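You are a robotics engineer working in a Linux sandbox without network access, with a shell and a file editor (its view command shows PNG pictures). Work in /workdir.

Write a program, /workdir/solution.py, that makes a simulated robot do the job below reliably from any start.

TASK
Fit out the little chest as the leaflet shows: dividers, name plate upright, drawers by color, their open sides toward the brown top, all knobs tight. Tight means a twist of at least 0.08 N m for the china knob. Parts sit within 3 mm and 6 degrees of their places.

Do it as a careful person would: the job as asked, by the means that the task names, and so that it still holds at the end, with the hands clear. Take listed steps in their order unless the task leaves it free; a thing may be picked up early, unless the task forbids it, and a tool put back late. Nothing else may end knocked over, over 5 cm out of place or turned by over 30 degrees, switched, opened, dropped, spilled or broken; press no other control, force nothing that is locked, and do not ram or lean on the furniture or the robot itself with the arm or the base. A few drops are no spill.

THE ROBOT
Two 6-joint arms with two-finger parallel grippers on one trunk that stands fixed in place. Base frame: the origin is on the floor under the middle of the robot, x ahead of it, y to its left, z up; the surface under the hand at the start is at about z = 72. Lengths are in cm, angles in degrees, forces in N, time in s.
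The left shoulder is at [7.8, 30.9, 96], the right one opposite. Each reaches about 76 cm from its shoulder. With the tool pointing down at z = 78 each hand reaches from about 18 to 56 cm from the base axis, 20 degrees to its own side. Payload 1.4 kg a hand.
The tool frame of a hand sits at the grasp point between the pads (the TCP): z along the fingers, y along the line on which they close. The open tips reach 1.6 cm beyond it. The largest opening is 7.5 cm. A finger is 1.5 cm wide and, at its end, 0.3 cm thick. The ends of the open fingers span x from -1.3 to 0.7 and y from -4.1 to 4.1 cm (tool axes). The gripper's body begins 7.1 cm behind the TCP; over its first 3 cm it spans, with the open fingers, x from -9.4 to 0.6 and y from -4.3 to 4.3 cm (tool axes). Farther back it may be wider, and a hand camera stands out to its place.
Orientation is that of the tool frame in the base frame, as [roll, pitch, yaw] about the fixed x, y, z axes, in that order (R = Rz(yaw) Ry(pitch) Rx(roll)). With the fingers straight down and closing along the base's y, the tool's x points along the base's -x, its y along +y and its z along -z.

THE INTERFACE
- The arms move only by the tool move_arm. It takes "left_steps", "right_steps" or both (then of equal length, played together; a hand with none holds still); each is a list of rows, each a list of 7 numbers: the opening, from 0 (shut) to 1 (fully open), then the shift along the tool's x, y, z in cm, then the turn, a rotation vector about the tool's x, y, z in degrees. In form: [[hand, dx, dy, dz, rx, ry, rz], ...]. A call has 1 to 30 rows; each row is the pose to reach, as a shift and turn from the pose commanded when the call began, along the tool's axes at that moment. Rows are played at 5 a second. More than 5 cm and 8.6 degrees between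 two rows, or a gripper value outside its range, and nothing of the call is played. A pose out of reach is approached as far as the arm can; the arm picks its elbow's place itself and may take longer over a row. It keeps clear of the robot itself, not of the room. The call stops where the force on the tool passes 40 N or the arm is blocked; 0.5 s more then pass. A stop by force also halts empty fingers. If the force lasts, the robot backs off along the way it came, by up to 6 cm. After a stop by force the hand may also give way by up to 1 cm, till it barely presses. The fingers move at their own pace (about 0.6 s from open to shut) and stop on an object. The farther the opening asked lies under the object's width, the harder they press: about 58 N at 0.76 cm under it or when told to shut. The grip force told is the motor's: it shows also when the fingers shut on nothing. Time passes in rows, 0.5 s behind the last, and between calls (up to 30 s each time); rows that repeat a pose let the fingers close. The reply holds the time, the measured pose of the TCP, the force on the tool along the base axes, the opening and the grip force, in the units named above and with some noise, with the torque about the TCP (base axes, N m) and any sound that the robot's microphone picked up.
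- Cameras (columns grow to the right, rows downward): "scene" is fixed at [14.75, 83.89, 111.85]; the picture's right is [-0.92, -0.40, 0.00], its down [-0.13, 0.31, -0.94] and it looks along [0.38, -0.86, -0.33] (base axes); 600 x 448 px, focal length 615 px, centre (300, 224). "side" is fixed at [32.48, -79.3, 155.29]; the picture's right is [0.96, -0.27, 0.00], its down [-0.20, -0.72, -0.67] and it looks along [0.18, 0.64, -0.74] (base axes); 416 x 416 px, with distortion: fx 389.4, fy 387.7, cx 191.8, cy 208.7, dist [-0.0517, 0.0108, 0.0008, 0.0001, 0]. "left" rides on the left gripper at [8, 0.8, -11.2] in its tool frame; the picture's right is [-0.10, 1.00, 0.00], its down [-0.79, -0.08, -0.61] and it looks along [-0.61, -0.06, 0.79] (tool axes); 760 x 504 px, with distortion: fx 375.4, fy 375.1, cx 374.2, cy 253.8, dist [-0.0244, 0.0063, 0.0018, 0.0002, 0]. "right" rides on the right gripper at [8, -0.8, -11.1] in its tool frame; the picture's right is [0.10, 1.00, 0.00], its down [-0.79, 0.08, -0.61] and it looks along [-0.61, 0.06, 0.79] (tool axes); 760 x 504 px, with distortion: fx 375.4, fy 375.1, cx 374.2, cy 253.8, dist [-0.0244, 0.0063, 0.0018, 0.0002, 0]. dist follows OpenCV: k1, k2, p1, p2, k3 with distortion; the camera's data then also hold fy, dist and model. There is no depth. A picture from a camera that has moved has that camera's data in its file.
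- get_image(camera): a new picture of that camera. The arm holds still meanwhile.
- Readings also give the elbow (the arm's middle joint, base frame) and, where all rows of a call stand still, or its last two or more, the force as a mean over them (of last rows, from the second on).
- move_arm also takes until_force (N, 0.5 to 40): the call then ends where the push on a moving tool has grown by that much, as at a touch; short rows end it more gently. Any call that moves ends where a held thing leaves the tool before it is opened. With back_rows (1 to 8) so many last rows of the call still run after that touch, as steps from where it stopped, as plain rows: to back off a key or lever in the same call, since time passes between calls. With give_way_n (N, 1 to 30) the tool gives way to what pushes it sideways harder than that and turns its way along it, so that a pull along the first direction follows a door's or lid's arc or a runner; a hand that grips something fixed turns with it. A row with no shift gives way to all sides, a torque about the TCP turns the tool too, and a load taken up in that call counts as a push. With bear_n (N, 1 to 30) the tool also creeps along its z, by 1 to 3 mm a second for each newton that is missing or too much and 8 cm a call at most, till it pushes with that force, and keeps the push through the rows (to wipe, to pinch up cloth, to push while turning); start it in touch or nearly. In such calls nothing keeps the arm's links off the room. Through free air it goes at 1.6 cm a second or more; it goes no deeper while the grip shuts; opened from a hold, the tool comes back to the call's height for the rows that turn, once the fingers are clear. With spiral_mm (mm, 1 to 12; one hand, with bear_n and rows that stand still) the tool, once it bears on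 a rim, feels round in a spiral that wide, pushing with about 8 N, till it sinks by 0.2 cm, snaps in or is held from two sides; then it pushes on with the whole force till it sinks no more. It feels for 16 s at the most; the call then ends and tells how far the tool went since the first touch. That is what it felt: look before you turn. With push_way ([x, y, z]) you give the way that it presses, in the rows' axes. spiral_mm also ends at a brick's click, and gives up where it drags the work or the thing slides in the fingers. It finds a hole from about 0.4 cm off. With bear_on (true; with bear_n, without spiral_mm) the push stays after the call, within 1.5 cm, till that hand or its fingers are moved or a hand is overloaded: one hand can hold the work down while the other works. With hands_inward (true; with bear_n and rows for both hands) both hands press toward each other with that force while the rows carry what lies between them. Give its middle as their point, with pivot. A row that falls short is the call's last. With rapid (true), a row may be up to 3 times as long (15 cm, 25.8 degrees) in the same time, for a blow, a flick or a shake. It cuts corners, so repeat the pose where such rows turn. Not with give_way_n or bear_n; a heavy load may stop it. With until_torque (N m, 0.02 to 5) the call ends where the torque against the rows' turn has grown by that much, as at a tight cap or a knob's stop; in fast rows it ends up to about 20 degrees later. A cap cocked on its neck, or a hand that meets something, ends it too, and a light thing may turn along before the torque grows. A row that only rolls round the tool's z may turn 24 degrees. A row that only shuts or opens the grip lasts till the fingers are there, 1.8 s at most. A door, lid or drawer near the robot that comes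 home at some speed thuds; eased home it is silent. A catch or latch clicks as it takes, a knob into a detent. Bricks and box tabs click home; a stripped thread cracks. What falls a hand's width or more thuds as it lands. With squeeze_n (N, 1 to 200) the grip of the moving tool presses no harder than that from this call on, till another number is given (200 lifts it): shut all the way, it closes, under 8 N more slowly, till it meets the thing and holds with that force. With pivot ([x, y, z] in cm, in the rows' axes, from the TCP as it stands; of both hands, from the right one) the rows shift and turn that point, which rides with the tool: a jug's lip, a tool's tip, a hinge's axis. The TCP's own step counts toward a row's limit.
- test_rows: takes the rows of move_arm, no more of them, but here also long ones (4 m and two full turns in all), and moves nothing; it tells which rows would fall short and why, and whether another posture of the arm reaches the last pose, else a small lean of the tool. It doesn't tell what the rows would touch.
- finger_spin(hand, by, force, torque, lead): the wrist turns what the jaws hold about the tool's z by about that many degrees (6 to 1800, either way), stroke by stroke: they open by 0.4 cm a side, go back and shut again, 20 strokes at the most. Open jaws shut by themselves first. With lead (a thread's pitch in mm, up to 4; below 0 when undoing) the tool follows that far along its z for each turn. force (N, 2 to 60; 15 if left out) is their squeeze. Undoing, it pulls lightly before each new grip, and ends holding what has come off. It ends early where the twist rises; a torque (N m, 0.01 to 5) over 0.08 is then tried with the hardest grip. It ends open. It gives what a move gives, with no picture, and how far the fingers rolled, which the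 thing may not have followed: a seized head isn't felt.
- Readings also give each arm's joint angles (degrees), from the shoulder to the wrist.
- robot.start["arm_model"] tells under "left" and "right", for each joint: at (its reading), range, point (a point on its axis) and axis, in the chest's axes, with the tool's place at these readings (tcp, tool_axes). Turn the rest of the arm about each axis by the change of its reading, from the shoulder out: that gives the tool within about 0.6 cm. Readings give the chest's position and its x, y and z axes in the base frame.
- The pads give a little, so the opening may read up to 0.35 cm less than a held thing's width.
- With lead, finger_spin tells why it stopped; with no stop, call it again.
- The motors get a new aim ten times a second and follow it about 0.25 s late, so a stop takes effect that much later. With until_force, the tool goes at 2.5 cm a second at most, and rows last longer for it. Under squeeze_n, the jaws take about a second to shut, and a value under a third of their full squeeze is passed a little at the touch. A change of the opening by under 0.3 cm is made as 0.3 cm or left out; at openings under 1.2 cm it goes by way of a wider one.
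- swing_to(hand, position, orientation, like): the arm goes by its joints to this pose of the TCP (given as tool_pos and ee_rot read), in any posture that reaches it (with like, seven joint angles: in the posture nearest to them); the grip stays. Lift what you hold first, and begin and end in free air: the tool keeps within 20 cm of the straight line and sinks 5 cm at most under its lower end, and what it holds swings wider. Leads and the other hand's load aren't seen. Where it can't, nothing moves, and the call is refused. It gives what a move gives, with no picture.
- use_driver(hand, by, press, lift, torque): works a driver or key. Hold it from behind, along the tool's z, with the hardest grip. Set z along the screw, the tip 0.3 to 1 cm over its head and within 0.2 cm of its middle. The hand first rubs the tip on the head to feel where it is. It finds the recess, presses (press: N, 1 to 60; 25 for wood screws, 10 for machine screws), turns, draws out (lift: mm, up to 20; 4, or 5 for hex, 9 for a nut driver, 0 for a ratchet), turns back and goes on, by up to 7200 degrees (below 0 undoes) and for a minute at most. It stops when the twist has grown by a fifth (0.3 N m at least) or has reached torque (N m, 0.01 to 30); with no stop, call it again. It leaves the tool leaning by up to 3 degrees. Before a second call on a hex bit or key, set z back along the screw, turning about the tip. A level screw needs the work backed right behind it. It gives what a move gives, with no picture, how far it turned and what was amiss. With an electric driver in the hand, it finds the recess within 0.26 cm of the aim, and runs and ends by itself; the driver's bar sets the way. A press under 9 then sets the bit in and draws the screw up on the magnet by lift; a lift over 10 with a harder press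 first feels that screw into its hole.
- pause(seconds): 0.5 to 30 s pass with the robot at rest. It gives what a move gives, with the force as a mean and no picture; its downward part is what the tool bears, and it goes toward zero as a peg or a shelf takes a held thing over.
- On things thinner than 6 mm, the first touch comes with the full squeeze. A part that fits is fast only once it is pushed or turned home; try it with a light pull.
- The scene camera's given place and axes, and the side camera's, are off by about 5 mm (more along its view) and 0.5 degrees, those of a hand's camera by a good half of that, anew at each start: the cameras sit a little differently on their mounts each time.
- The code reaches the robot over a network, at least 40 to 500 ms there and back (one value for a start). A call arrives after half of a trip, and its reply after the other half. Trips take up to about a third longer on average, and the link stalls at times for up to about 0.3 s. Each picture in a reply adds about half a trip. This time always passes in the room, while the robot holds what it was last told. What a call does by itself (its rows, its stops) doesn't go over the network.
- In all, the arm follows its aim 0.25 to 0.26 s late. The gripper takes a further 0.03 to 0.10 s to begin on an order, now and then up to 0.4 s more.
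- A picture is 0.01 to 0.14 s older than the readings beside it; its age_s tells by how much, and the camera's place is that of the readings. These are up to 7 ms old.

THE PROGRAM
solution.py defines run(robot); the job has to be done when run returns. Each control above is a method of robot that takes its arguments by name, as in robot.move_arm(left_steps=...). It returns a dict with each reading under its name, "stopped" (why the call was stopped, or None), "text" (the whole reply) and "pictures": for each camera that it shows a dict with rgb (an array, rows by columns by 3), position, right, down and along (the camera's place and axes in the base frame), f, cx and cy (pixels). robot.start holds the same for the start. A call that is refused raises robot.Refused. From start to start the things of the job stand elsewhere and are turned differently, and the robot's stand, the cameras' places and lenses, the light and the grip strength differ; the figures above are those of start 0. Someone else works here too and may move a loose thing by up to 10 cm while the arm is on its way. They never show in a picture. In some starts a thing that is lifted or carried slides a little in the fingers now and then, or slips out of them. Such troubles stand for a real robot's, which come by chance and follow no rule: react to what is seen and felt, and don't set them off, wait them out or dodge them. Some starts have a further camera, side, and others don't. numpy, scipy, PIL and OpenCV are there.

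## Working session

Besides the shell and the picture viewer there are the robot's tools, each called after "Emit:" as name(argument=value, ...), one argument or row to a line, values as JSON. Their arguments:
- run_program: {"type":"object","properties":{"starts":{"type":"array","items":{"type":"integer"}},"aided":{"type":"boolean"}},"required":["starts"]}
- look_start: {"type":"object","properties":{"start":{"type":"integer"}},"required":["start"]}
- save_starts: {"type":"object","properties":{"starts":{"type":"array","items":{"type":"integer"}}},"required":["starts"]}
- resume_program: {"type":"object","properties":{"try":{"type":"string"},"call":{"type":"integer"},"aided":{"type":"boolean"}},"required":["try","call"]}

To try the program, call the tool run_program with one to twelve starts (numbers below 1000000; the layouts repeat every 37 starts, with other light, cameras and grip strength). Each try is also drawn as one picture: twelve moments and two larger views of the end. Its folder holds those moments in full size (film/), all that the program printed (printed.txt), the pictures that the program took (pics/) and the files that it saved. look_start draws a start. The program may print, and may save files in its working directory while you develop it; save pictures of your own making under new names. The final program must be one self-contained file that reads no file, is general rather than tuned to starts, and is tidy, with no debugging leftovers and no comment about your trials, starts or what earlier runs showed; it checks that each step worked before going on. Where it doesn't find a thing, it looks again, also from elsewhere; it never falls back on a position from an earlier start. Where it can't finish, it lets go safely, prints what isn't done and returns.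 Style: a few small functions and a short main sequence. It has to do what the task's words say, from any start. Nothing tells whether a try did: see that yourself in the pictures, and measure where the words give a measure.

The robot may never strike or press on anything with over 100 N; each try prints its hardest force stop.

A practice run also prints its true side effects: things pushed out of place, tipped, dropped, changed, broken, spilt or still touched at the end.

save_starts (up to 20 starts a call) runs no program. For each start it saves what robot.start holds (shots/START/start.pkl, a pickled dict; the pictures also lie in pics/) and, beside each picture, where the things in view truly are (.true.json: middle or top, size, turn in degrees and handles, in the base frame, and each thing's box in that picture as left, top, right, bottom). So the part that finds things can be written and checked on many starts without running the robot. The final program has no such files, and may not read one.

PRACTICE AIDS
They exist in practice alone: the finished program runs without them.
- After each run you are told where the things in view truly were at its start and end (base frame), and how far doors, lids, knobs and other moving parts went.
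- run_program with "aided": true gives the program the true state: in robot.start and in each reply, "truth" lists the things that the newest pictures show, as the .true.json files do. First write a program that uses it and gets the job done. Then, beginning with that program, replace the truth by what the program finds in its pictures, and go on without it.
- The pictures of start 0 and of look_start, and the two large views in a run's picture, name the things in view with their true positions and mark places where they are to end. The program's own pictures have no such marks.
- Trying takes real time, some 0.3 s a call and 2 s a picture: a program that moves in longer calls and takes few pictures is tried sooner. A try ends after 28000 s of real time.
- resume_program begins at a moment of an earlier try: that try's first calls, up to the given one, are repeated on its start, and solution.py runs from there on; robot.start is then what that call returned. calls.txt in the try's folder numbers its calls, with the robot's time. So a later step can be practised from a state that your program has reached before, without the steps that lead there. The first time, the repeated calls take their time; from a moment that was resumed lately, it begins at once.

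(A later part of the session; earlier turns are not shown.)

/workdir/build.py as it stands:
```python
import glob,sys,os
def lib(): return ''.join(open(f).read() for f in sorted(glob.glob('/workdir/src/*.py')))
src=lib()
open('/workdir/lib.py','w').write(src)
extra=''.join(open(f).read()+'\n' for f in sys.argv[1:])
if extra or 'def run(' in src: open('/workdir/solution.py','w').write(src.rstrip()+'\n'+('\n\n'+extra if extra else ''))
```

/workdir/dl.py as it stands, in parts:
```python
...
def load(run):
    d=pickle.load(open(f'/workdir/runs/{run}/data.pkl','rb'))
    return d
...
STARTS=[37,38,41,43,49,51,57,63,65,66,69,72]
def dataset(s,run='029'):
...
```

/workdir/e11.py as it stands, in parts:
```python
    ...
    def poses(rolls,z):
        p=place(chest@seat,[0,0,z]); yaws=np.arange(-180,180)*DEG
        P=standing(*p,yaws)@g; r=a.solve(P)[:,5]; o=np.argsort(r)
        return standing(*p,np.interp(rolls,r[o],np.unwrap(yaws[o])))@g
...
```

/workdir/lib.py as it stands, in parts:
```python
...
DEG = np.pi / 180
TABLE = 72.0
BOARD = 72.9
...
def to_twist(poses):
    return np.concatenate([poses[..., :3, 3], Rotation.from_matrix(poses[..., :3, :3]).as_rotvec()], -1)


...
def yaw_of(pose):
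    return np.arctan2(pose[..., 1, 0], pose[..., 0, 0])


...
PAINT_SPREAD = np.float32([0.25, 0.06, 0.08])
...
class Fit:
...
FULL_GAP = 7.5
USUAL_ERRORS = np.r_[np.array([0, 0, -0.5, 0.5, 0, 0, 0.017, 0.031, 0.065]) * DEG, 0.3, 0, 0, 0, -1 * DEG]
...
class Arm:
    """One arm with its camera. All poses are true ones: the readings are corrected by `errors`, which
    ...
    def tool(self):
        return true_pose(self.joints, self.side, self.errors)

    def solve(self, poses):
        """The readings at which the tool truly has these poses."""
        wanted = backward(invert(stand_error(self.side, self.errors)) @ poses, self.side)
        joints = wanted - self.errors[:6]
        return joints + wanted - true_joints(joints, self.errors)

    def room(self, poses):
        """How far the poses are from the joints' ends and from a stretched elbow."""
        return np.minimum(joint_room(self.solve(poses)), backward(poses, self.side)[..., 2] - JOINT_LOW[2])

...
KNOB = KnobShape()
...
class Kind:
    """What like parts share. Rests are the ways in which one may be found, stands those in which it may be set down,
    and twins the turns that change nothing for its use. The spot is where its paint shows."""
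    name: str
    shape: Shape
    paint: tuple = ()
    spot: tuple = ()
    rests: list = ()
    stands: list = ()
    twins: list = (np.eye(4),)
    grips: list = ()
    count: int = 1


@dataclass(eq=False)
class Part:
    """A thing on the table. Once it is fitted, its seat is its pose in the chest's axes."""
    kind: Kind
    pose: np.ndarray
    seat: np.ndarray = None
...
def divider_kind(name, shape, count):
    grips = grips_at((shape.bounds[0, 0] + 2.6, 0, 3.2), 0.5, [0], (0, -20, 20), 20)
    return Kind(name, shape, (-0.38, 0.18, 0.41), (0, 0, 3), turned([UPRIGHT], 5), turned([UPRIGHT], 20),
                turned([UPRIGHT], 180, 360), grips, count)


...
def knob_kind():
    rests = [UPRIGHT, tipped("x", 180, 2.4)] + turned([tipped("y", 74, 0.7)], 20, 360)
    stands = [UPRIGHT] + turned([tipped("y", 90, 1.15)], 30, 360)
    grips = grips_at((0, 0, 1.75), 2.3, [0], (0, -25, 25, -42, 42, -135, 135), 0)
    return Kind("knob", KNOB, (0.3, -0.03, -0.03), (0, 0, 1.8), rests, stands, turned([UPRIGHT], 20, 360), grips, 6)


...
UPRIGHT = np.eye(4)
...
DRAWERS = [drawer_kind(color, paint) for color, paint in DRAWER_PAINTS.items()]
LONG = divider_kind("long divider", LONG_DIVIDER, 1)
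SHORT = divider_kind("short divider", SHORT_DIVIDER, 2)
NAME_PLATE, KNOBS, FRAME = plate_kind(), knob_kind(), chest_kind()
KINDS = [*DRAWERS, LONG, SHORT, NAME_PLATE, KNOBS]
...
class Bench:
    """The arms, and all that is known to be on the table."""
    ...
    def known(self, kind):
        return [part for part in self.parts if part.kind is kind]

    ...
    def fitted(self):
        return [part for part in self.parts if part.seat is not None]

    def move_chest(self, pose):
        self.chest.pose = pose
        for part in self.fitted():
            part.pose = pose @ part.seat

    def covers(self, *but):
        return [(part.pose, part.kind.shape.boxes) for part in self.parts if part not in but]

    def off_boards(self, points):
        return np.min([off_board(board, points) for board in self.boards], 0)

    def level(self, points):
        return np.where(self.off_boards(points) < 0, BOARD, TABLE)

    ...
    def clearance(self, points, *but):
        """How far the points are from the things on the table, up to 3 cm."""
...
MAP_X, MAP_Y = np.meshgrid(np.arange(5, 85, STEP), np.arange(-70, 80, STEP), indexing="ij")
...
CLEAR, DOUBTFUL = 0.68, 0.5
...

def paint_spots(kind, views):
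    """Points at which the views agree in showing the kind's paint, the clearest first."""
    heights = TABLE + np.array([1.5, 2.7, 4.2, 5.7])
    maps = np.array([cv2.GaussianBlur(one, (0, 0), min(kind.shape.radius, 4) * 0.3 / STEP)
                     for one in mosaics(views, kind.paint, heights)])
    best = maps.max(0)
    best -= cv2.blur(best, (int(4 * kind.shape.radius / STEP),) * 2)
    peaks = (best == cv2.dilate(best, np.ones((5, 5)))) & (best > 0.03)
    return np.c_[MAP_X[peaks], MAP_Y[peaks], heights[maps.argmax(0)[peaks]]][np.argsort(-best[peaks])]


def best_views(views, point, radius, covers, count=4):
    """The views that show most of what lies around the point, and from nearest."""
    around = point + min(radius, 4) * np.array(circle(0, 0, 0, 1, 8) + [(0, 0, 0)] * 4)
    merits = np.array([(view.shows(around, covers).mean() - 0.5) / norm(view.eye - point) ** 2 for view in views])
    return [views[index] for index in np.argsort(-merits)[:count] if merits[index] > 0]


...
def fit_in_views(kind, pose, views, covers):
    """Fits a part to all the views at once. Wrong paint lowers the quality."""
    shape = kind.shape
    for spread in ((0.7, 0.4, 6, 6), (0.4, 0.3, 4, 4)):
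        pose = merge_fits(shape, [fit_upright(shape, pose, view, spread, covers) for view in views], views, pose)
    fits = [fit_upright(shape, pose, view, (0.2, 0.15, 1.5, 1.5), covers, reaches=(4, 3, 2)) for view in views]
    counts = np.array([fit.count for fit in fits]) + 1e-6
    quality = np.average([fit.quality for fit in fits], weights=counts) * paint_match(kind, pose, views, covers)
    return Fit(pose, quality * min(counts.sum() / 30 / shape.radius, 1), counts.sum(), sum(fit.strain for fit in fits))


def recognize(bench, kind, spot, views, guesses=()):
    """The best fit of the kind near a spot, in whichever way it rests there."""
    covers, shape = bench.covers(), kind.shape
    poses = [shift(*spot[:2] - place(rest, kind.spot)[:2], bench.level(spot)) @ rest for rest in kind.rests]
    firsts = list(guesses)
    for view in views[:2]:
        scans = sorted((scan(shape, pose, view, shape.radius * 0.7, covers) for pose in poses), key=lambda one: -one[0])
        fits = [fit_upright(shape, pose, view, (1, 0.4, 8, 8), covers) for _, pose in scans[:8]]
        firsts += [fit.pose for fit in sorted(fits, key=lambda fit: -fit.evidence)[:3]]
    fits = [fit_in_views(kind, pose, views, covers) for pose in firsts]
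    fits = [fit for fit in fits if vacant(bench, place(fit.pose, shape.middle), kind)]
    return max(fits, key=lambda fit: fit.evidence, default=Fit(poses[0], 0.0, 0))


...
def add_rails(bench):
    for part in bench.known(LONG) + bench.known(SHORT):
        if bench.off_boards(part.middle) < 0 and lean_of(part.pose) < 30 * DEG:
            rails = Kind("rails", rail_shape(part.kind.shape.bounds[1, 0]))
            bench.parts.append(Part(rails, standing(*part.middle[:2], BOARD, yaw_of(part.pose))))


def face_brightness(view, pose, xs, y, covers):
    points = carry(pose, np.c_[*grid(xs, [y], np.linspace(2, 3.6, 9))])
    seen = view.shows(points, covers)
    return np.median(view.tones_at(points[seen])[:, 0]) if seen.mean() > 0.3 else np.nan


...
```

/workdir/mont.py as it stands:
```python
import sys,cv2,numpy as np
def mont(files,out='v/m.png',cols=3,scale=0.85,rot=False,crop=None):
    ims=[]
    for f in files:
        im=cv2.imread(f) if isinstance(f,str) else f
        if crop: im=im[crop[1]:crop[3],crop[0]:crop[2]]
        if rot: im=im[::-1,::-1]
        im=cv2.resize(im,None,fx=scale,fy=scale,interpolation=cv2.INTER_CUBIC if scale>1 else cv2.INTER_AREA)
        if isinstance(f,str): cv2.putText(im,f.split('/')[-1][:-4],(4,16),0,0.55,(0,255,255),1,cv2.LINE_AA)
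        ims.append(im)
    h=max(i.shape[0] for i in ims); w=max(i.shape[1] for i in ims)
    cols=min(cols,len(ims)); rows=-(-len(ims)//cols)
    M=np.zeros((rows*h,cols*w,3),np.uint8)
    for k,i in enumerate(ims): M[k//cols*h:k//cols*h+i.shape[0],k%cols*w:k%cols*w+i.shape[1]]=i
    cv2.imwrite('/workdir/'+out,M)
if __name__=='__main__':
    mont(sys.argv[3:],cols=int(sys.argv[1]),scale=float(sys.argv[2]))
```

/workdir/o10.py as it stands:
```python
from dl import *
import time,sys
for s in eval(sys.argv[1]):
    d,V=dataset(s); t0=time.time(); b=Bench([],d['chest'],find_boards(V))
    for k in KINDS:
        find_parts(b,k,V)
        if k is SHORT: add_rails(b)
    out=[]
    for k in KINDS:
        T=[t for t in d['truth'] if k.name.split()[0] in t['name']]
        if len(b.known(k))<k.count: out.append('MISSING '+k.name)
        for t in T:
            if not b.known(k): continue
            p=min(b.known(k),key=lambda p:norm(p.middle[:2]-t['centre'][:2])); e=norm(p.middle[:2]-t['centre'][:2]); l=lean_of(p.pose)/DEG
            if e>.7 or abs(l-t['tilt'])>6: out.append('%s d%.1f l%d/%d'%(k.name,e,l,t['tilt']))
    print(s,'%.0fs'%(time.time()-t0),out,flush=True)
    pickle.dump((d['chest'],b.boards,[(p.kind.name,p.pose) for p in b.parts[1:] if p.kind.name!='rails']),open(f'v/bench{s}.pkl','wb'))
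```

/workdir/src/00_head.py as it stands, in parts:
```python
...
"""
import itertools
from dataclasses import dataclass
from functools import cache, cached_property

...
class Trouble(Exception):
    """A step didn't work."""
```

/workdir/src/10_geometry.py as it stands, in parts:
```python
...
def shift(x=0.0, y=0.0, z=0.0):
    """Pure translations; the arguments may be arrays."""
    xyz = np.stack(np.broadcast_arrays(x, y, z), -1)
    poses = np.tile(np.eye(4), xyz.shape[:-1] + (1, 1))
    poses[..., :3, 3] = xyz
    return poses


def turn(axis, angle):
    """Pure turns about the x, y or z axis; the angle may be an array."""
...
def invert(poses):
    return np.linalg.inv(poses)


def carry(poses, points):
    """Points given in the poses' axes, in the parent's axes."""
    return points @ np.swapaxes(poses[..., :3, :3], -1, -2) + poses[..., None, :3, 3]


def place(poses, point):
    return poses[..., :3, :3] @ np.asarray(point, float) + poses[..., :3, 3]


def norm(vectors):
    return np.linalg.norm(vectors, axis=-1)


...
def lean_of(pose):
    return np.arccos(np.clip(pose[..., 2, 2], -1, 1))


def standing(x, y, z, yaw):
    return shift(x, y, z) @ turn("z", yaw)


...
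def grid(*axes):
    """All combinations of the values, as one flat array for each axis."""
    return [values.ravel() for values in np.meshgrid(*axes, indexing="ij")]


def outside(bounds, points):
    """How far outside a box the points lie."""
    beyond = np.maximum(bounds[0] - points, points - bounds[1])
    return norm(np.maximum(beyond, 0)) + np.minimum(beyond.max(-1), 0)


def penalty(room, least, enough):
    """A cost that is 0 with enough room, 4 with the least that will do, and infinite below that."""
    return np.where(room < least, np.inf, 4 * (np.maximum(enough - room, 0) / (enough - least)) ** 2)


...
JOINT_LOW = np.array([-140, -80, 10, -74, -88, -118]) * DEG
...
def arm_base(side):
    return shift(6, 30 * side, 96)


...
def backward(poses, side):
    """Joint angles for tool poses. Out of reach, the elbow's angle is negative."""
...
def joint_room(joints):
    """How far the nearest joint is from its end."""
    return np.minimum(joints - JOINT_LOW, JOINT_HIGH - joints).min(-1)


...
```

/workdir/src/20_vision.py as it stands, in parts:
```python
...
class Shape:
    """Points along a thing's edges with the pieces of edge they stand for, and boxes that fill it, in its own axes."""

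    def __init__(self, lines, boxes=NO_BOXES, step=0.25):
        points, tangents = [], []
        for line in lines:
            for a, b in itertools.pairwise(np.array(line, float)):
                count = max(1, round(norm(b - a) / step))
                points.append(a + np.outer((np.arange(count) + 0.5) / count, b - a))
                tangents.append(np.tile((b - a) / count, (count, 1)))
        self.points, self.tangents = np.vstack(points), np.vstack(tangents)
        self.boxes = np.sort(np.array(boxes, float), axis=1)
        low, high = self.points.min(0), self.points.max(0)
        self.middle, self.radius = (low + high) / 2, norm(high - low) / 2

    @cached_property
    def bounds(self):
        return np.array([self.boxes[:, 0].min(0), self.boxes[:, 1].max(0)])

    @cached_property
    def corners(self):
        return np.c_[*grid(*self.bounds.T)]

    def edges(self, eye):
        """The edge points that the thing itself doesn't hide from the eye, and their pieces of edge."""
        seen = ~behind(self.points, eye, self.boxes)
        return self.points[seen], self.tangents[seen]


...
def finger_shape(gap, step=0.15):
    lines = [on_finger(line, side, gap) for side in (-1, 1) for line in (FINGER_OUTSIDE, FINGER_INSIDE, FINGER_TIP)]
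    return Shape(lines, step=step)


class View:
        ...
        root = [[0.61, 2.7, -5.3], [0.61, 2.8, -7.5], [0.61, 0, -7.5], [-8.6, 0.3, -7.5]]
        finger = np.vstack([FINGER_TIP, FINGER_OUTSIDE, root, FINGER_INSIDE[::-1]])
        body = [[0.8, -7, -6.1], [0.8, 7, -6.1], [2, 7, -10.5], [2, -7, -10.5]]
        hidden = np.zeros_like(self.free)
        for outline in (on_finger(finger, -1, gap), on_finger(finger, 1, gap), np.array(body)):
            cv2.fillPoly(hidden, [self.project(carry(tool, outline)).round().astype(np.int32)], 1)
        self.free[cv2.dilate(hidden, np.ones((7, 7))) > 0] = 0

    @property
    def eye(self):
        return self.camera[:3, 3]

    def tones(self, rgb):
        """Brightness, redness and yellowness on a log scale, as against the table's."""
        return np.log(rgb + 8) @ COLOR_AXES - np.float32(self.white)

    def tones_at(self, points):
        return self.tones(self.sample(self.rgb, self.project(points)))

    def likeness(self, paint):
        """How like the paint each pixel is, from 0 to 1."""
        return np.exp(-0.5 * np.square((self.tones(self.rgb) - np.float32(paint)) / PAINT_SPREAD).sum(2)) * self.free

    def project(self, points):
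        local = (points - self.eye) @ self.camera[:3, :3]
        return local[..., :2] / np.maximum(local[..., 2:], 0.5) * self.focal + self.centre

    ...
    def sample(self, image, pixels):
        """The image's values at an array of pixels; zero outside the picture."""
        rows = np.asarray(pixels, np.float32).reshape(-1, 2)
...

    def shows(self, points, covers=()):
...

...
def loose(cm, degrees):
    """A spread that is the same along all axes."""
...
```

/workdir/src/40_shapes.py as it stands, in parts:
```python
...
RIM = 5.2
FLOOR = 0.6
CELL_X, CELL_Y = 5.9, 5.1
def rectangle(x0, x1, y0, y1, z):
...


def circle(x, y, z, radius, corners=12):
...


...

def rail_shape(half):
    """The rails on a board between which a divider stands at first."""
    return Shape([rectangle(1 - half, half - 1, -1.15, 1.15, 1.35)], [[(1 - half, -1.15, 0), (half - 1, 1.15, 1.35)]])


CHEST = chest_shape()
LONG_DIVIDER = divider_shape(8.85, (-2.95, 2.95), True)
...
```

View /workdir/v/m.png

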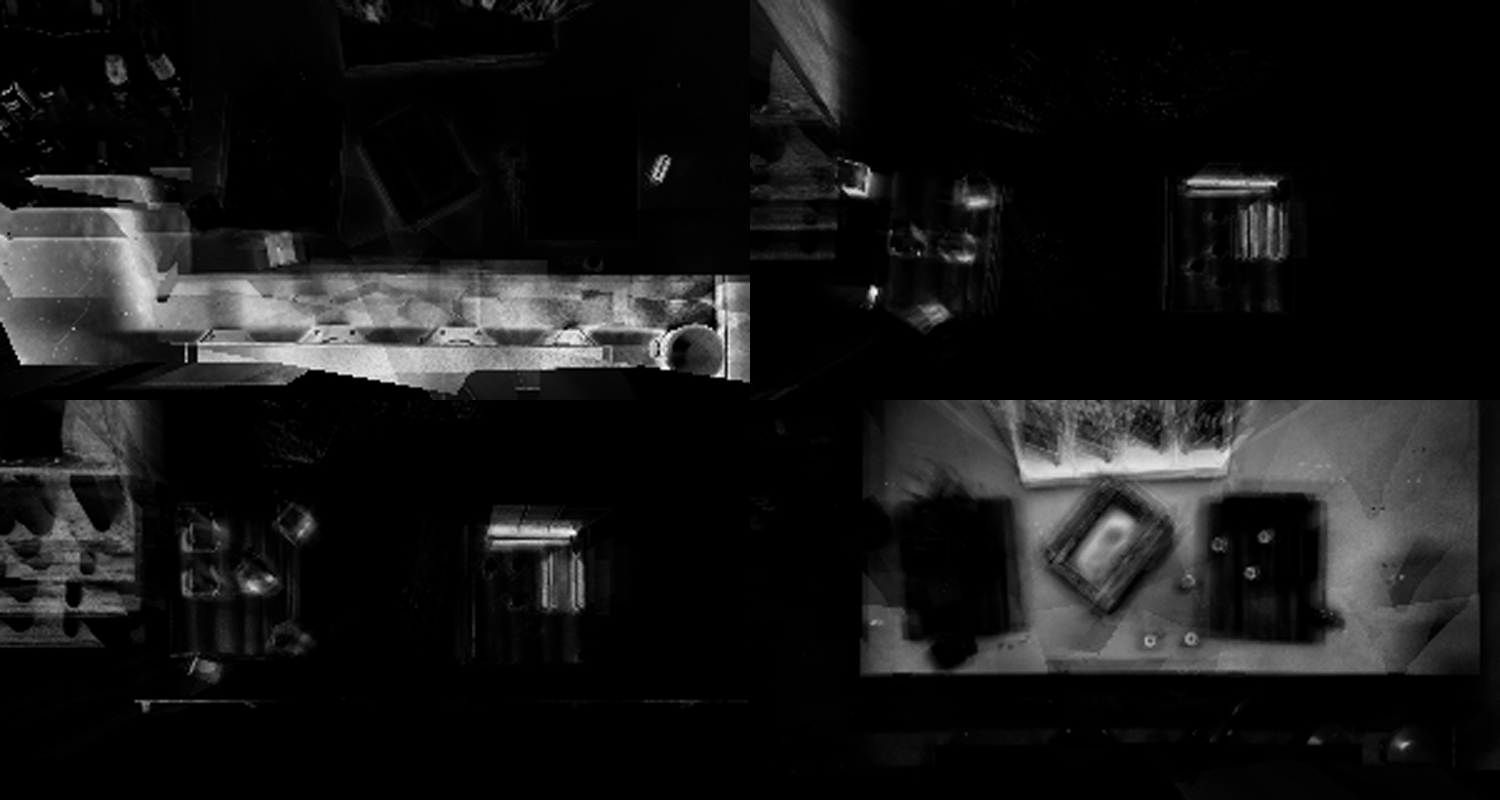

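```bash
cd /workdir && cat > ed.py <<'E'
def sub(path,a,b,n=1):
    path=path if '/' in path or '.' in path else __import__('glob').glob(f'/workdir/src/{path}_*.py')[0]
    s=open(path).read(); assert a in s,(path,a); open(path,'w').write(s.replace(a,b,n))
def cut(path,a,b,new=''):
    path=path if '/' in path or '.' in path else __import__('glob').glob(f'/workdir/src/{path}_*.py')[0]
    s=open(path).read(); i=s.index(a); j=s.index(b,i) if b else len(s); open(path,'w').write(s[:i]+new+s[j:])
E
python - <<'E'
from ed import *
cut('20','    def likeness(self','    def project(','''    def likeness(self, paint):
        """How much more each pixel is like the paint than like the table, from 0 to 1."""
        tones = self.tones(self.rgb)
        like, like_table = (np.exp(-0.5 * np.square(one / PAINT_SPREAD).sum(2)) for one in (tones - np.float32(paint), tones))
        return np.maximum(like - like_table, 0) * self.free

''')
cut('40','def rail_shape','CHEST = chest','''def rail_shape(divider):
    """The rails on a board between which a divider stands at first."""
    half = divider.bounds[1, 0] - 1
    return Shape([rectangle(-half, half, -1.15, 1.15, 1.35)], [[(-half, -1.15, 0), (half, 1.15, 1.35)]])


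def hidden_by(cover, shape):
    """The shape, with the cover standing round it."""
    both = copy.copy(shape)
    both.boxes = np.vstack([shape.boxes, cover.boxes])
    return both


''')
sub('00','import itertools','import copy\nimport itertools')
sub('20','''    @cached_property
    def bounds''','''    @property
    def bounds''')
sub('20','''    @cached_property
    def corners''','''    @property
    def corners''')
sub('00','cache, cached_property','cache')
sub('45','''    and twins the turns that change nothing for its use. The spot is where its paint shows."""''','''    and twins the turns that change nothing for its use. The spot is where its paint shows."""''')
sub('45','''    count: int = 1
''','''    count: int = 1
    rails: Shape = None

    @property
    def resting(self):
        """The shape as it shows on the table."""
        return hidden_by(self.rails, self.shape) if self.rails else self.shape
''')
sub('45','''    @property
    def middle(self):''','''    @property
    def shape(self):
        return self.kind.resting if self.seat is None else self.kind.shape

    @property
    def middle(self):''')
sub('45','360), grips, count)','360), grips, count, rail_shape(shape))')
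sub('45','(0.3, -0.03, -0.03)','(0.33, -0.03, -0.03)')
sub('55','part.kind.shape','part.shape',9)
sub('60','    shape = kind.shape\n    for spread','    shape = kind.resting\n    for spread')
sub('60','bench.covers(), kind.shape\n','bench.covers(), kind.resting\n')
cut('60','    fits = [fit for fit in fits if vacant','def face_brightness','''    leans = lean_of(np.array(kind.rests))
    fits = [fit for fit in fits if vacant(bench, place(fit.pose, shape.middle))
            and abs(lean_of(fit.pose) - leans).min() < 14 * DEG]
    return max(fits, key=lambda fit: fit.evidence, default=Fit(poses[0], 0.0, 0))


def vacant(bench, point):
    """Whether no known thing stands at the point."""
    return bench.clearance(np.array([[*point[:2], bench.level(point) + 1.5]]))[0] > 0.1


def find_parts(bench, kind, views):
    """Adds the missing parts of a kind to the bench, as far as the views show them."""
    doubtful = []
    for spot in paint_spots(bench, kind, views)[:30]:
        while len(bench.known(kind)) < kind.count and vacant(bench, spot):
            fit = recognize(bench, kind, spot, best_views(views, spot, kind.shape.radius, bench.covers()))
            if fit.quality < CLEAR + 0.05:
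                doubtful += [fit] * (fit.quality > DOUBTFUL)
                break
            bench.parts.append(Part(kind, fit.pose))
    for fit in sorted(doubtful, key=lambda fit: -fit.evidence):
        if len(bench.known(kind)) < kind.count and vacant(bench, place(fit.pose, kind.shape.middle)):
            bench.parts.append(Part(kind, fit.pose))


''')
sub('60','[fit] * (fit.quality > DOUBTFUL)','[fit] if fit.quality > DOUBTFUL else []')
sub('60','def paint_spots(kind, views):','def paint_spots(bench, kind, views):')
sub('60','''    peaks = (best ==''','''    best *= np.clip((14 - bench.beyond(np.dstack([MAP_X, MAP_Y]))) / 10, 0, 1)
    peaks = (best ==''')
sub('60','(best > 0.03)','(best > 0.02)')
sub('o10.py',"        if k is SHORT: add_rails(b)\n","")
E
cat > src/70_plan.py <<'E'
# ---------------------------------------------------------------- planning

MARGIN = 0.9
REGRASP_COST = 6
PADS = shift(-0.3, 0, 0.8)
LEANS = np.array([0, -8, 8, -15, 15, -22, 22])
ROBOT_BODY = np.array([[-50, -44, 0], [16.5, 44, 87.5]])
HAND_BODY = Shape([rectangle(-9.4, 0.6, -6.3, 6.3, -7.1), rectangle(-9.4, 0.6, -6.3, 6.3, -12),
                   rectangle(5, 10.5, -2.5, 2.5, -10), rectangle(5, 10.5, -2.5, 2.5, -13.5),
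                   [(-4.4, 0, -2.7), (-8.6, 0, -7.1)], [(0.6, -4, -6), (0.6, 4, -6)], circle(-4.4, 0, -18, 3.3, 6)],
                  step=2.0).points


@dataclass
class Move:
    """The arm takes the part, which has the pose `part`, with the tool at `tool`, and brings it to `goal`."""
    arm: Arm
    grip: Grip
    part: np.ndarray
    tool: np.ndarray
    goal: np.ndarray
    final: bool


def hand_points(gap):
    return np.vstack([finger_shape(min(gap, FULL_GAP), 0.6).points, HAND_BODY])


def reach_costs(arm, tools, lift=6):
    """How awkward tool poses are, by the joints' ends and by the robot's own body."""
    costs = penalty(np.minimum(arm.room(tools), arm.room(shift(z=lift) @ tools)) / DEG, 1, 12)
    fine = np.isfinite(costs)
    points = carry(tools[fine], np.vstack([HAND_BODY[::4], [0, 0, 1.6]]))
    off_base = np.maximum(np.hypot(points[..., 0] - 6, abs(points[..., 1]) - 30) - 9, points[..., 2] - 100)
    costs[fine] += penalty(np.minimum(outside(ROBOT_BODY, points), off_base).min(-1), -0.5, 2)
    return costs


def crowding_costs(bench, tools, gap, *but):
    """How near the hand comes to the things on the table, to the table itself, and to what may stand beyond."""
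    hand = hand_points(gap)
    points = carry(tools, hand)
    over_ground = points[..., 2] - bench.level(points) - 0.07 * (1.6 - hand[:, 2])
    beyond = np.where(points[..., 0] > 25, bench.beyond(points), 0)
    return (penalty(bench.clearance(points, *but).min(-1), -0.1, 1.2) + penalty(over_ground.min(-1), -0.1, 0.25)
            + np.maximum(beyond.max(-1) - 8, 0) / 2)


def hold_costs(bench, part, poses, leans=LEANS[:1], crowded=True):
    """The costs of holding the part at the poses, by pose, arm, grip, twin and lean of the tool."""
    kind, costs = part.kind, []
    for arm, grip in itertools.product(bench.arms, kind.grips):
        tools = poses[:, None, None] @ np.array(kind.twins)[:, None] @ leaning(grip, leans)
        usable = (tools[..., 2, 2] < -0.5) & (abs(tools[..., 2, 1]) < 0.6)
        cost = np.full(usable.shape, np.inf)
        cost[usable] = reach_costs(arm, tools[usable])
        if crowded:
            fine = np.isfinite(cost)
            cost[fine] += crowding_costs(bench, tools[fine], grip.width + 2 * MARGIN, part)
        costs.append(cost + (leans / 9) ** 2)
    return np.stack(costs, 1).reshape(len(poses), len(bench.arms), len(kind.grips), len(kind.twins), len(leans))


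def leaning(grip, leans):
    """The grip with the tool leaning sideways, which lets it reach farther."""
    return grip.pose @ PADS @ turn("x", leans * DEG) @ invert(PADS)


def fitting_costs(bench, part, seats):
    """The costs of fitting the part at the seats, by seat, arm, grip and twin."""
    costs = hold_costs(bench, part, seats, crowded=False)[..., 0]
    costs += np.array([grip.fitting_cost for grip in part.kind.grips])[:, None]
    if part.kind is KNOBS:
        away = np.stack([norm(seats[:, :2, 3] - arm_base(arm.side)[:2, 3]) for arm in bench.arms], 1)
        screwing = penalty(np.minimum(47 - away, away - 22), 0, 3) + penalty(seats[:, :1, 3], 26, 29)
        costs += screwing[..., None, None]
    return costs


def taking_costs(bench, part):
    """The costs of taking the part where it is, by arm, grip, twin and lean."""
    own = np.array([grip.cost for grip in part.kind.grips])
    return hold_costs(bench, part, part.pose[None], LEANS)[0] + own[:, None, None]


def free_stands(bench, part):
    """Poses in which the part can be set down on free and even ground."""
    spots = shift(*grid(np.arange(26, 56, 3.5), np.arange(-42, 46, 3.5)))
    spots[:, 2, 3] = bench.level(spots[:, :3, 3])
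    spots = spots[(bench.beyond(spots[:, :3, 3]) < 0) & (bench.clearance(spots[:, :3, 3] + [0, 0, 1], part) > 2.9)]
    stands = (spots[:, None] @ np.array(part.kind.stands)).reshape(-1, 4, 4)
    points = carry(stands, np.vstack([part.kind.shape.corners, part.kind.shape.points[::10]]))
    off = bench.off_boards(points)
    even = (off.min(-1) > 1.5) | (off.max(-1) < -1.5)
    return stands[even & (bench.clearance(points, part).min(-1) > 2) & (bench.beyond(points).max(-1) < 2)]


def plan_move(bench, part, seat):
    """The part's next move: to its seat if one hand can take it there, else to a stand from where that is easier."""
    kind = part.kind
    taking = taking_costs(bench, part)
    goals = (bench.chest.pose @ seat)[None]
    giving = fitting_costs(bench, part, goals)
    if (taking.min((2, 3)) + giving[0].min(2)).min() > REGRASP_COST:
        stands = free_stands(bench, part)
        holding = hold_costs(bench, part, stands)[..., 0]
        again = holding.min(3) + [grip.cost for grip in kind.grips] + REGRASP_COST * (1 + 3 * bool(kind.rails))
        onward = (again + giving[0].min(2)).min((1, 2), initial=np.inf)
        further = (again + (holding.min(3) + onward[:, None, None]).min(0, initial=np.inf)).min((1, 2), initial=np.inf)
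        rest = np.minimum(onward, further) + norm(stands[:, :2, 3] - goals[:, :2, 3]) / 30
        goals, giving = np.vstack([goals, stands]), np.vstack([giving, holding + rest[:, None, None, None]])
    totals = giving + taking.min((2, 3))[..., None]
    if not np.isfinite(totals).any():
        raise Trouble("no hand can take it")
    goal, arm, grip, goal_twin = np.unravel_index(totals.argmin(), totals.shape)
    twin, lean = np.unravel_index(taking[arm, grip].argmin(), taking.shape[2:])
    pose = part.pose @ kind.twins[twin]
    return Move(bench.arms[arm], kind.grips[grip], pose, pose @ leaning(kind.grips[grip], LEANS[lean]),
                goals[goal] @ kind.twins[goal_twin], goal == 0)


def working_costs(bench, chests, jobs):
    """How hard the jobs, pairs of a kind and a seat, are with the chest at each of the poses."""
    costs = np.zeros(len(chests))
    for kind, seat in jobs:
        fine = np.isfinite(costs)
        parts = bench.loose(kind) or [Part(kind, UPRIGHT)]
        direct = np.max([taking_costs(bench, part).min((2, 3)) for part in parts[:2]], 0)
        handed = REGRASP_COST * (8 if kind.rails else 0.3)
        taking = np.minimum(direct - min(direct.min(), 20), handed)
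        costs[fine] += (fitting_costs(bench, parts[0], chests[fine] @ seat).min(3) + taking).min((1, 2))
    return costs


def plan_drag(bench, jobs):
    """The move that drags the chest to where the jobs are easiest, or None if it may stay."""
    chest = bench.chest
    x, y, yaw = grid(np.arange(-26, 9, 2), np.arange(-14, 15, 2), np.array([0, -20, 20, -40, 40, -70, 70]) * DEG)
    rim = Shape([rectangle(-10.4, 10.4, -7.65, 9.15, 1)], step=1).points
    free = (x + chest.pose[0, 3] > 30) & (x + chest.pose[0, 3] < 50) | (np.hypot(x, y) + abs(yaw) == 0)
    least = None
    for part in np.linspace(0, 1, 9):
        points = carry(shift(x[free] * part, y[free] * part) @ chest.pose @ turn("z", yaw[free] * part), rim)
        room = np.minimum(bench.clearance(points, chest, *bench.fitted()), bench.off_boards(points))
        least = np.minimum(room - 0.2, 1.2) if least is None else least
        kept = (room >= least).all(-1)
        least, free[free] = least[kept], kept
    goals = shift(x[free], y[free]) @ chest.pose @ turn("z", yaw[free])
    effort = np.hypot(x[free], y[free]) / 4 + abs(yaw[free]) / (15 * DEG)
    work = working_costs(bench, goals, jobs)
    holding = hold_costs(bench, chest, np.vstack([chest.pose[None], goals]))[..., 0, 0]
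    totals = (holding[0] + holding[1:] + [grip.cost for grip in FRAME.grips]) + (work + effort)[:, None, None]
    if work[effort == 0].min() <= totals.min() + 4:
        return None
    goal, arm, grip = np.unravel_index(totals.argmin(), totals.shape)
    return Move(bench.arms[arm], FRAME.grips[grip], chest.pose, chest.pose @ FRAME.grips[grip].pose, goals[goal], False)


E
python - <<'E'
from ed import *
sub('30','''        return np.minimum(joint_room(self.solve(poses)), backward(poses, self.side)[..., 2] - JOINT_LOW[2])''','''        return np.minimum(joint_room(self.solve(poses)), (backward(poses, self.side)[..., 2] - JOINT_LOW[2]) / 2)''')
E
cat > src/90_main.py <<'E'
# ---------------------------------------------------------------- the job

CELLS = [shift(x * CELL_X, y * CELL_Y / 2) for y in (1, -1) for x in (-1, 0, 1)]
JOBS = ([(LONG, shift(z=FLOOR))] + [(SHORT, standing(x * CELL_X / 2, 0, FLOOR, 90 * DEG)) for x in (-1, 1)]
        + [(NAME_PLATE, shift(0, 6.85, RIM))] + [(kind, shift(z=0.95) @ cell) for kind, cell in zip(DRAWERS, CELLS)]
        + [(KNOBS, shift(z=6.15) @ cell) for cell in CELLS])
E
python build.py
export OMP_NUM_THREADS=1 OPENBLAS_NUM_THREADS=1
(python -W ignore o10.py "[37,38,41,43,49,51]" > v/a.txt 2>&1 &) ; python -W ignore o10.py "[57,63,65,66,69,72]" > v/b.txt 2>&1; sleep 20; cat v/a.txt v/b.txt
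```

```text
37 25s []
38 26s []
41 34s []
43 36s ['name plate d0.4 l7/17']
49 28s ['short divider d5.0 l0/0', 'knob d0.2 l8/0']
57 20s []
63 24s ['knob d0.1 l6/0', 'knob d0.3 l8/0']
65 28s []
66 21s []
69 21s []
72 22s []
```

```bash
cd /workdir && cat > p1.py <<'E'
from lib import *
import pickle,sys,time
np.set_printoptions(precision=1,suppress=True,linewidth=200)
K={k.name:k for k in KINDS}
def arms():
    out=[]
    for h in ('right','left'):
        a=Arm.__new__(Arm); a.name=h; a.side=1 if h=='left' else -1; a.errors=USUAL_ERRORS; out.append(a)
    return out
def bench_of(s):
    chest,B,P=pickle.load(open(f'v/bench{s}.pkl','rb')); b=Bench(arms(),chest,B)
    if s==49: P=[(n,p) for n,p in P if n!='short divider']+[('short divider',standing(38,y,BOARD,0)) for y in(-20,-25.3)]
    for n,p in P:
        if n=='knob': p=p@turn('z',np.arctan2(p[2,1],p[2,0]))
        if lean_of(p)<8*DEG: p=standing(*p[:2,3],b.level(p[:3,3]),yaw_of(p))
        else: p=shift(z=max(0,TABLE-carry(p,K[n].shape.points if n!='knob' else KNOB.rings.reshape(-1,3))[:,2].min()))@p
        b.parts.append(Part(K[n],p))
    return b
def desc(m):
    t=m.grip.pose; lean=to_twist(invert(m.part@t)@m.tool)[3]/DEG
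    return '%s%s%s'%(m.arm.name[0].upper(),'' if abs(t[2,2]+1)<.01 else '/s%d'%round(np.arccos(-t[2,2])/DEG),'/l%d'%round(lean) if abs(lean)>1 else '')
if __name__=='__main__':
  for s in eval(sys.argv[1]):
    b=bench_of(s); t0=time.time(); w0=working_costs(b,b.chest.pose[None],JOBS)[0]; m=plan_drag(b,JOBS); c0=b.chest.pose
    if m: b.move_chest(m.goal)
    print(s,c0[:2,3],round(yaw_of(c0)/DEG),'w%.0f'%w0,'->',(b.chest.pose[:2,3],round(yaw_of(invert(c0)@m.goal)/DEG),desc(m),'w%.0f'%working_costs(b,b.chest.pose[None],JOBS)[0]) if m else None,'%.0fs'%(time.time()-t0))
    out=[]; t0=time.time()
    for kind,seat in JOBS:
        p=b.loose(kind)[0]; o=kind.name[:3]+':'
        for i in range(4):
            try: m=plan_move(b,p,seat)
            except Trouble: o+='FAIL';p.seat=seat;p.pose=b.chest.pose@seat;break
            o+=desc(m)+'>'*(not m.final); p.pose=m.goal
            if kind is KNOBS: p.pose=p.pose@turn('z',np.arctan2(p.pose[2,1],p.pose[2,0]))
            if m.final: p.seat=seat; break
        else: o+='LOOP';p.seat=seat
        out.append(o)
    print('   ',*out,'%.0fs'%(time.time()-t0),flush=True)
E
export OMP_NUM_THREADS=1 OPENBLAS_NUM_THREADS=1
(python -W ignore p1.py "[37,38,41,43,49,51]" > v/a.txt 2>&1 &) ; python -W ignore p1.py "[57,63,65,66,69,72]" > v/b.txt 2>&1; sleep 20; cat v/a.txt v/b.txt
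```

```text
37 [52.9 -5.4] 27 winf -> (array([36.9, -7.4]), 0, 'R', 'w8') 13s
    lon:R/l-15 sho:R sho:R/l8 nam:R red:L yel:L/l22 gre:L pin:L/l-15 tea:L gre:L/s20 kno:R kno:R kno:R kno:R kno:R kno:R 2s
38 [37.8 11.4] -90 w14 -> (array([31.8,  9.4]), 0, 'R', 'w8') 11s
    lon:R sho:R sho:R nam:R/s20>L red:L yel:L/l-8 gre:L pin:L tea:L gre:L kno:L/l8 kno:L/l8 kno:R kno:FAIL kno:L kno:R 7s
41 [44.5 17.9] 94 w117 -> (array([42.5, 13.9]), -20, 'L', 'w70') 9s
    lon:R/s20 sho:R/s20 sho:L/s20/l15 nam:R>L red:L yel:L gre:L pin:L tea:L gre:FAIL kno:L kno:FAIL kno:L/l8 kno:L/l8 kno:L kno:L 7s
43 [54.5  4.8] 84 winf -> (array([34.5,  0.8]), 40, 'R/s20', 'w15') 10s
    lon:R/s20/l-22 sho:R/s20 sho:R/s20 nam:R>R red:L/l-8 yel:L/s45/l8>R gre:L pin:L/s45>L tea:L gre:L kno:R kno:R kno:R/l-8 kno:R kno:R/l-15 kno:R/l8 5s
49 [36.7 14.7] 29 w60 -> (array([34.7,  8.7]), 20, 'R', 'w6') 14s
    lon:R sho:R sho:R nam:R red:L yel:FAIL gre:L pin:L tea:L gre:L/s20 kno:R kno:L kno:L kno:R kno:L/l8 kno:FAIL 7s
51 [47.6 14.2] -18 winf -> (array([33.6, 10.2]), 70, 'L', 'w7') 14s
    lon:R/l8 sho:R sho:R nam:R red:L yel:L gre:L pin:L/s45/l22>L tea:L gre:L kno:R kno:L kno:L/l-8 kno:R kno:FAIL kno:L/l-15 7s
57 [51.3  2.2] -24 winf -> (array([35.3, -1.8]), 0, 'L', 'w13') 14s
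    lon:R/l22 sho:R/s20 sho:R/s20 nam:R red:L/l8 yel:L/s45>L gre:L pin:L/s45>L tea:L/l15 gre:L kno:R kno:R kno:R kno:R kno:R/l-8 kno:R/l-8 4s
63 [33.5  6.4] 6 w14 -> None 7s
    lon:R sho:R sho:R nam:R/s20>L red:L yel:L gre:L/s20 pin:L tea:L gre:L kno:R kno:L kno:R/s25>L kno:R kno:R/s42>R kno:L/l22 13s
65 [46.9  4.1] -80 winf -> (array([32.9, -1.9]), -20, 'R', 'w6') 11s
    lon:R/l8 sho:R sho:R nam:R red:L yel:L/s20>L gre:L pin:R/s45/l15>R tea:L gre:L kno:R kno:R kno:R kno:R kno:R kno:R 6s
66 [43.4  2.9] -150 winf -> (array([35.4,  2.9]), 0, 'R', 'w11') 14s
    lon:R sho:R sho:R nam:R red:L yel:L gre:L pin:L tea:L gre:L kno:L/l-22 kno:L/l-8 kno:R kno:R>L kno:R kno:R 9s
69 [46.2  3.9] 172 winf -> (array([34.2, -0.1]), -20, 'L', 'w5') 15s
    lon:R/l8 sho:R sho:R nam:R/l8 red:L yel:L/l-8 gre:L/s45/l8>L pin:L/l-8 tea:L gre:L kno:R kno:R kno:R kno:L/s42/l8>R kno:R kno:R 7s
72 [55.8  8.6] 142 winf -> (array([35.8, 12.6]), 40, 'L', 'w10') 13s
    lon:R/l15 sho:R/s20 sho:R nam:R red:L yel:L/s45/l-15>L gre:L pin:L/l-8 tea:L gre:L kno:L kno:L kno:R kno:L/l15 kno:R>L kno:R>L 9s
```

```bash
cd /workdir && cat > p2.py <<'E'
from p1 import *
np.set_printoptions(precision=2)
for s,name in [(38,'knob'),(49,'knob'),(51,'knob'),(41,'knob'),(41,'grey drawer'),(49,'yellow drawer')]:
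    b=bench_of(s); p=max(b.known(K[name]),key=lambda p:lean_of(p.pose)); print(s,name,p.middle,lean_of(p.pose)/DEG,'axis',p.pose[:3,2],'offboard',b.off_boards(p.middle))
    rows=[]
    for a in b.arms:
        for gi,g in enumerate(p.kind.grips):
            T=p.pose@np.array(p.kind.twins)@g.pose; T=T[(T[:,2,2]<-.5)&(abs(T[:,2,1])<.6)]
            if not len(T): continue
            r=reach_costs(a,T); h=hand_points(g.width+1.8); P=carry(T,h); og=(P[...,2]-b.level(P)-.07*(1.6-h[:,2])); cl=b.clearance(P,p).min(-1)
            for i in range(len(T)):
                rows.append((min(r[i],50),a.name[0],gi,round(np.arccos(-g.pose[2,2])/DEG),round(np.arccos(-T[i,2,2])/DEG),'room %.0f'%(a.room(T[i])/DEG),'ground %.2f'%og[i].min(),h[og[i].argmin()].round(1).tolist(),'clear %.1f'%cl[i],og[i].min()))
    rows=[r for r in rows if r[0]<50] or rows
    for r in sorted(rows,key=lambda r:-r[-1])[:5]: print('   ',*r[:-1])
    print('  stands',len(free_stands(b,p)))
E
python -W ignore p2.py
```

```text
38 knob [45.43 -7.85 73.  ] 177.86198451773214 axis [-0.04  0.01 -1.  ] offboard 3.9214591138555086
    0.0 r 13 135 43 room 26 ground -0.20 [-9.4, -5.2, -7.1] clear -2.4
    0.0 r 11 135 43 room 43 ground -0.27 [0.6, -2.2, 1.6] clear -0.5
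    0.0 l 11 135 43 room 34 ground -0.27 [0.6, -2.2, 1.6] clear -0.5
    0.0 r 11 135 43 room 35 ground -0.30 [0.6, 2.2, 1.6] clear -2.0
    0.0 r 11 135 43 room 48 ground -0.30 [0.6, -2.2, 1.6] clear -0.1
  stands 354
49 knob [20.93 -2.41 73.04] 177.8499686000886 axis [-0.    0.04 -1.  ] offboard 2.8029449069943535
    0.0 l 13 135 43 room 23 ground -0.29 [-9.4, -5.2, -7.1] clear -1.9
    0.5210442283473711 l 11 135 44 room 19 ground -0.31 [0.6, 2.2, 1.6] clear -2.0
    0.0 l 13 135 44 room 38 ground -0.46 [-9.4, -5.2, -7.1] clear -1.9
    0.0 l 12 135 43 room 22 ground -0.54 [-9.4, -5.2, -7.1] clear -2.1
    0.7886213529093391 l 10 135 44 room 20 ground -0.56 [0.6, 2.2, 1.6] clear -2.3
  stands 361
51 knob [37.57 -2.85 73.02] 179.42553756317582 axis [ 0.01  0.   -1.  ] offboard 3.8135062533430037
    0.0 r 11 135 46 room 38 ground -0.27 [0.6, -2.2, 1.6] clear 2.9
    0.0 l 11 135 46 room 31 ground -0.27 [0.6, -2.2, 1.6] clear 2.9
    0.0 l 11 135 44 room 18 ground -0.27 [0.6, -2.2, 1.6] clear -2.2
    0.0 r 11 135 46 room 37 ground -0.28 [0.6, 2.2, 1.6] clear 2.2
    0.0 r 11 135 46 room 43 ground -0.28 [0.6, -2.2, 1.6] clear 3.0
  stands 292
41 knob [39.55 -4.19 73.3 ] 73.189068149938 axis [-0.08  0.95  0.29] offboard 1.6399311179243128
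    0.0 l 7 42 31 room 37 ground 0.58 [0.6, -2.2, 1.6] clear -0.5
    0.020637278468928648 r 9 42 35 room 14 ground 0.32 [-0.7, 2.1, 1.4] clear -1.1
    0.0 l 6 42 31 room 37 ground 0.28 [0.6, -2.2, 1.6] clear -0.8
    0.0 r 8 42 35 room 14 ground 0.03 [-0.7, 2.1, 1.4] clear -0.9
    0.0 l 3 25 48 room 44 ground -0.03 [10.5, -1.2, -10.0] clear -2.7
  stands 311
41 grey drawer [29.45 27.83 74.37] 86.94541267950964 axis [ 0.58 -0.81  0.05] offboard 4.950234627369991
    3.211148044106239 r 39 45 42 room 2 ground 1.87 [-9.4, -5.2, -7.1] clear -2.6
    0.0 l 39 45 42 room 21 ground 1.87 [-9.4, -5.2, -7.1] clear -2.6
    3.652884575439879 r 38 45 42 room 1 ground 1.61 [-9.4, -5.2, -7.1] clear -2.8
    0.0 l 38 45 42 room 22 ground 1.61 [-9.4, -5.2, -7.1] clear -2.8
  stands 134
49 yellow drawer [48.34 58.57 74.7 ] 86.35747040937031 axis [0.16 0.99 0.06] offboard 5.953381419859273
    50 r 39 45 41 room -489 ground 2.36 [-0.7, 3.8, 1.4] clear 3.0
    50 l 39 45 41 room -84 ground 2.36 [-0.7, 3.8, 1.4] clear 3.0
    50 r 38 45 41 room -487 ground 2.10 [-0.7, 3.8, 1.4] clear 3.0
    50 l 38 45 41 room -83 ground 2.10 [-0.7, 3.8, 1.4] clear 3.0
    50 r 27 45 41 room -429 ground 1.92 [0.6, -3.9, 1.6] clear 3.0
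  stands 63
```

```bash
cd /workdir && cat > o12.py <<'E'
from dl import *
from mont import mont
ims=[]
for s in STARTS:
    d,V=dataset(s); chest,B,P=pickle.load(open(f'v/bench{s}.pkl','rb')); b=Bench([],chest,B)
    pts=np.dstack([MAP_X,MAP_Y,0*MAP_X+TABLE]); S=np.zeros(MAP_X.shape+(4,))
    for v in V:
        w=(1+np.square(pts-v.eye).sum(-1,keepdims=True)/30**2)**-4
        S+=w*v.sample(np.dstack([v.rgb*v.free[...,None],v.free]).astype(np.float32),v.project(pts))
    im=(S[...,:3]/(S[...,3:]+1e-6)).clip(0,255).astype(np.uint8)
    be=b.beyond(pts); im[abs(be)<.25]=(0,255,0); im[abs(be-8)<.25]=(255,0,0)
    im=im[::-1,::-1,::-1].copy(); cv2.putText(im,str(s),(2,14),0,.5,(0,255,255)); ims.append(im)
mont(ims,cols=3,scale=1.7)
E
python -W ignore o12.py
```

```text
(no output)
```

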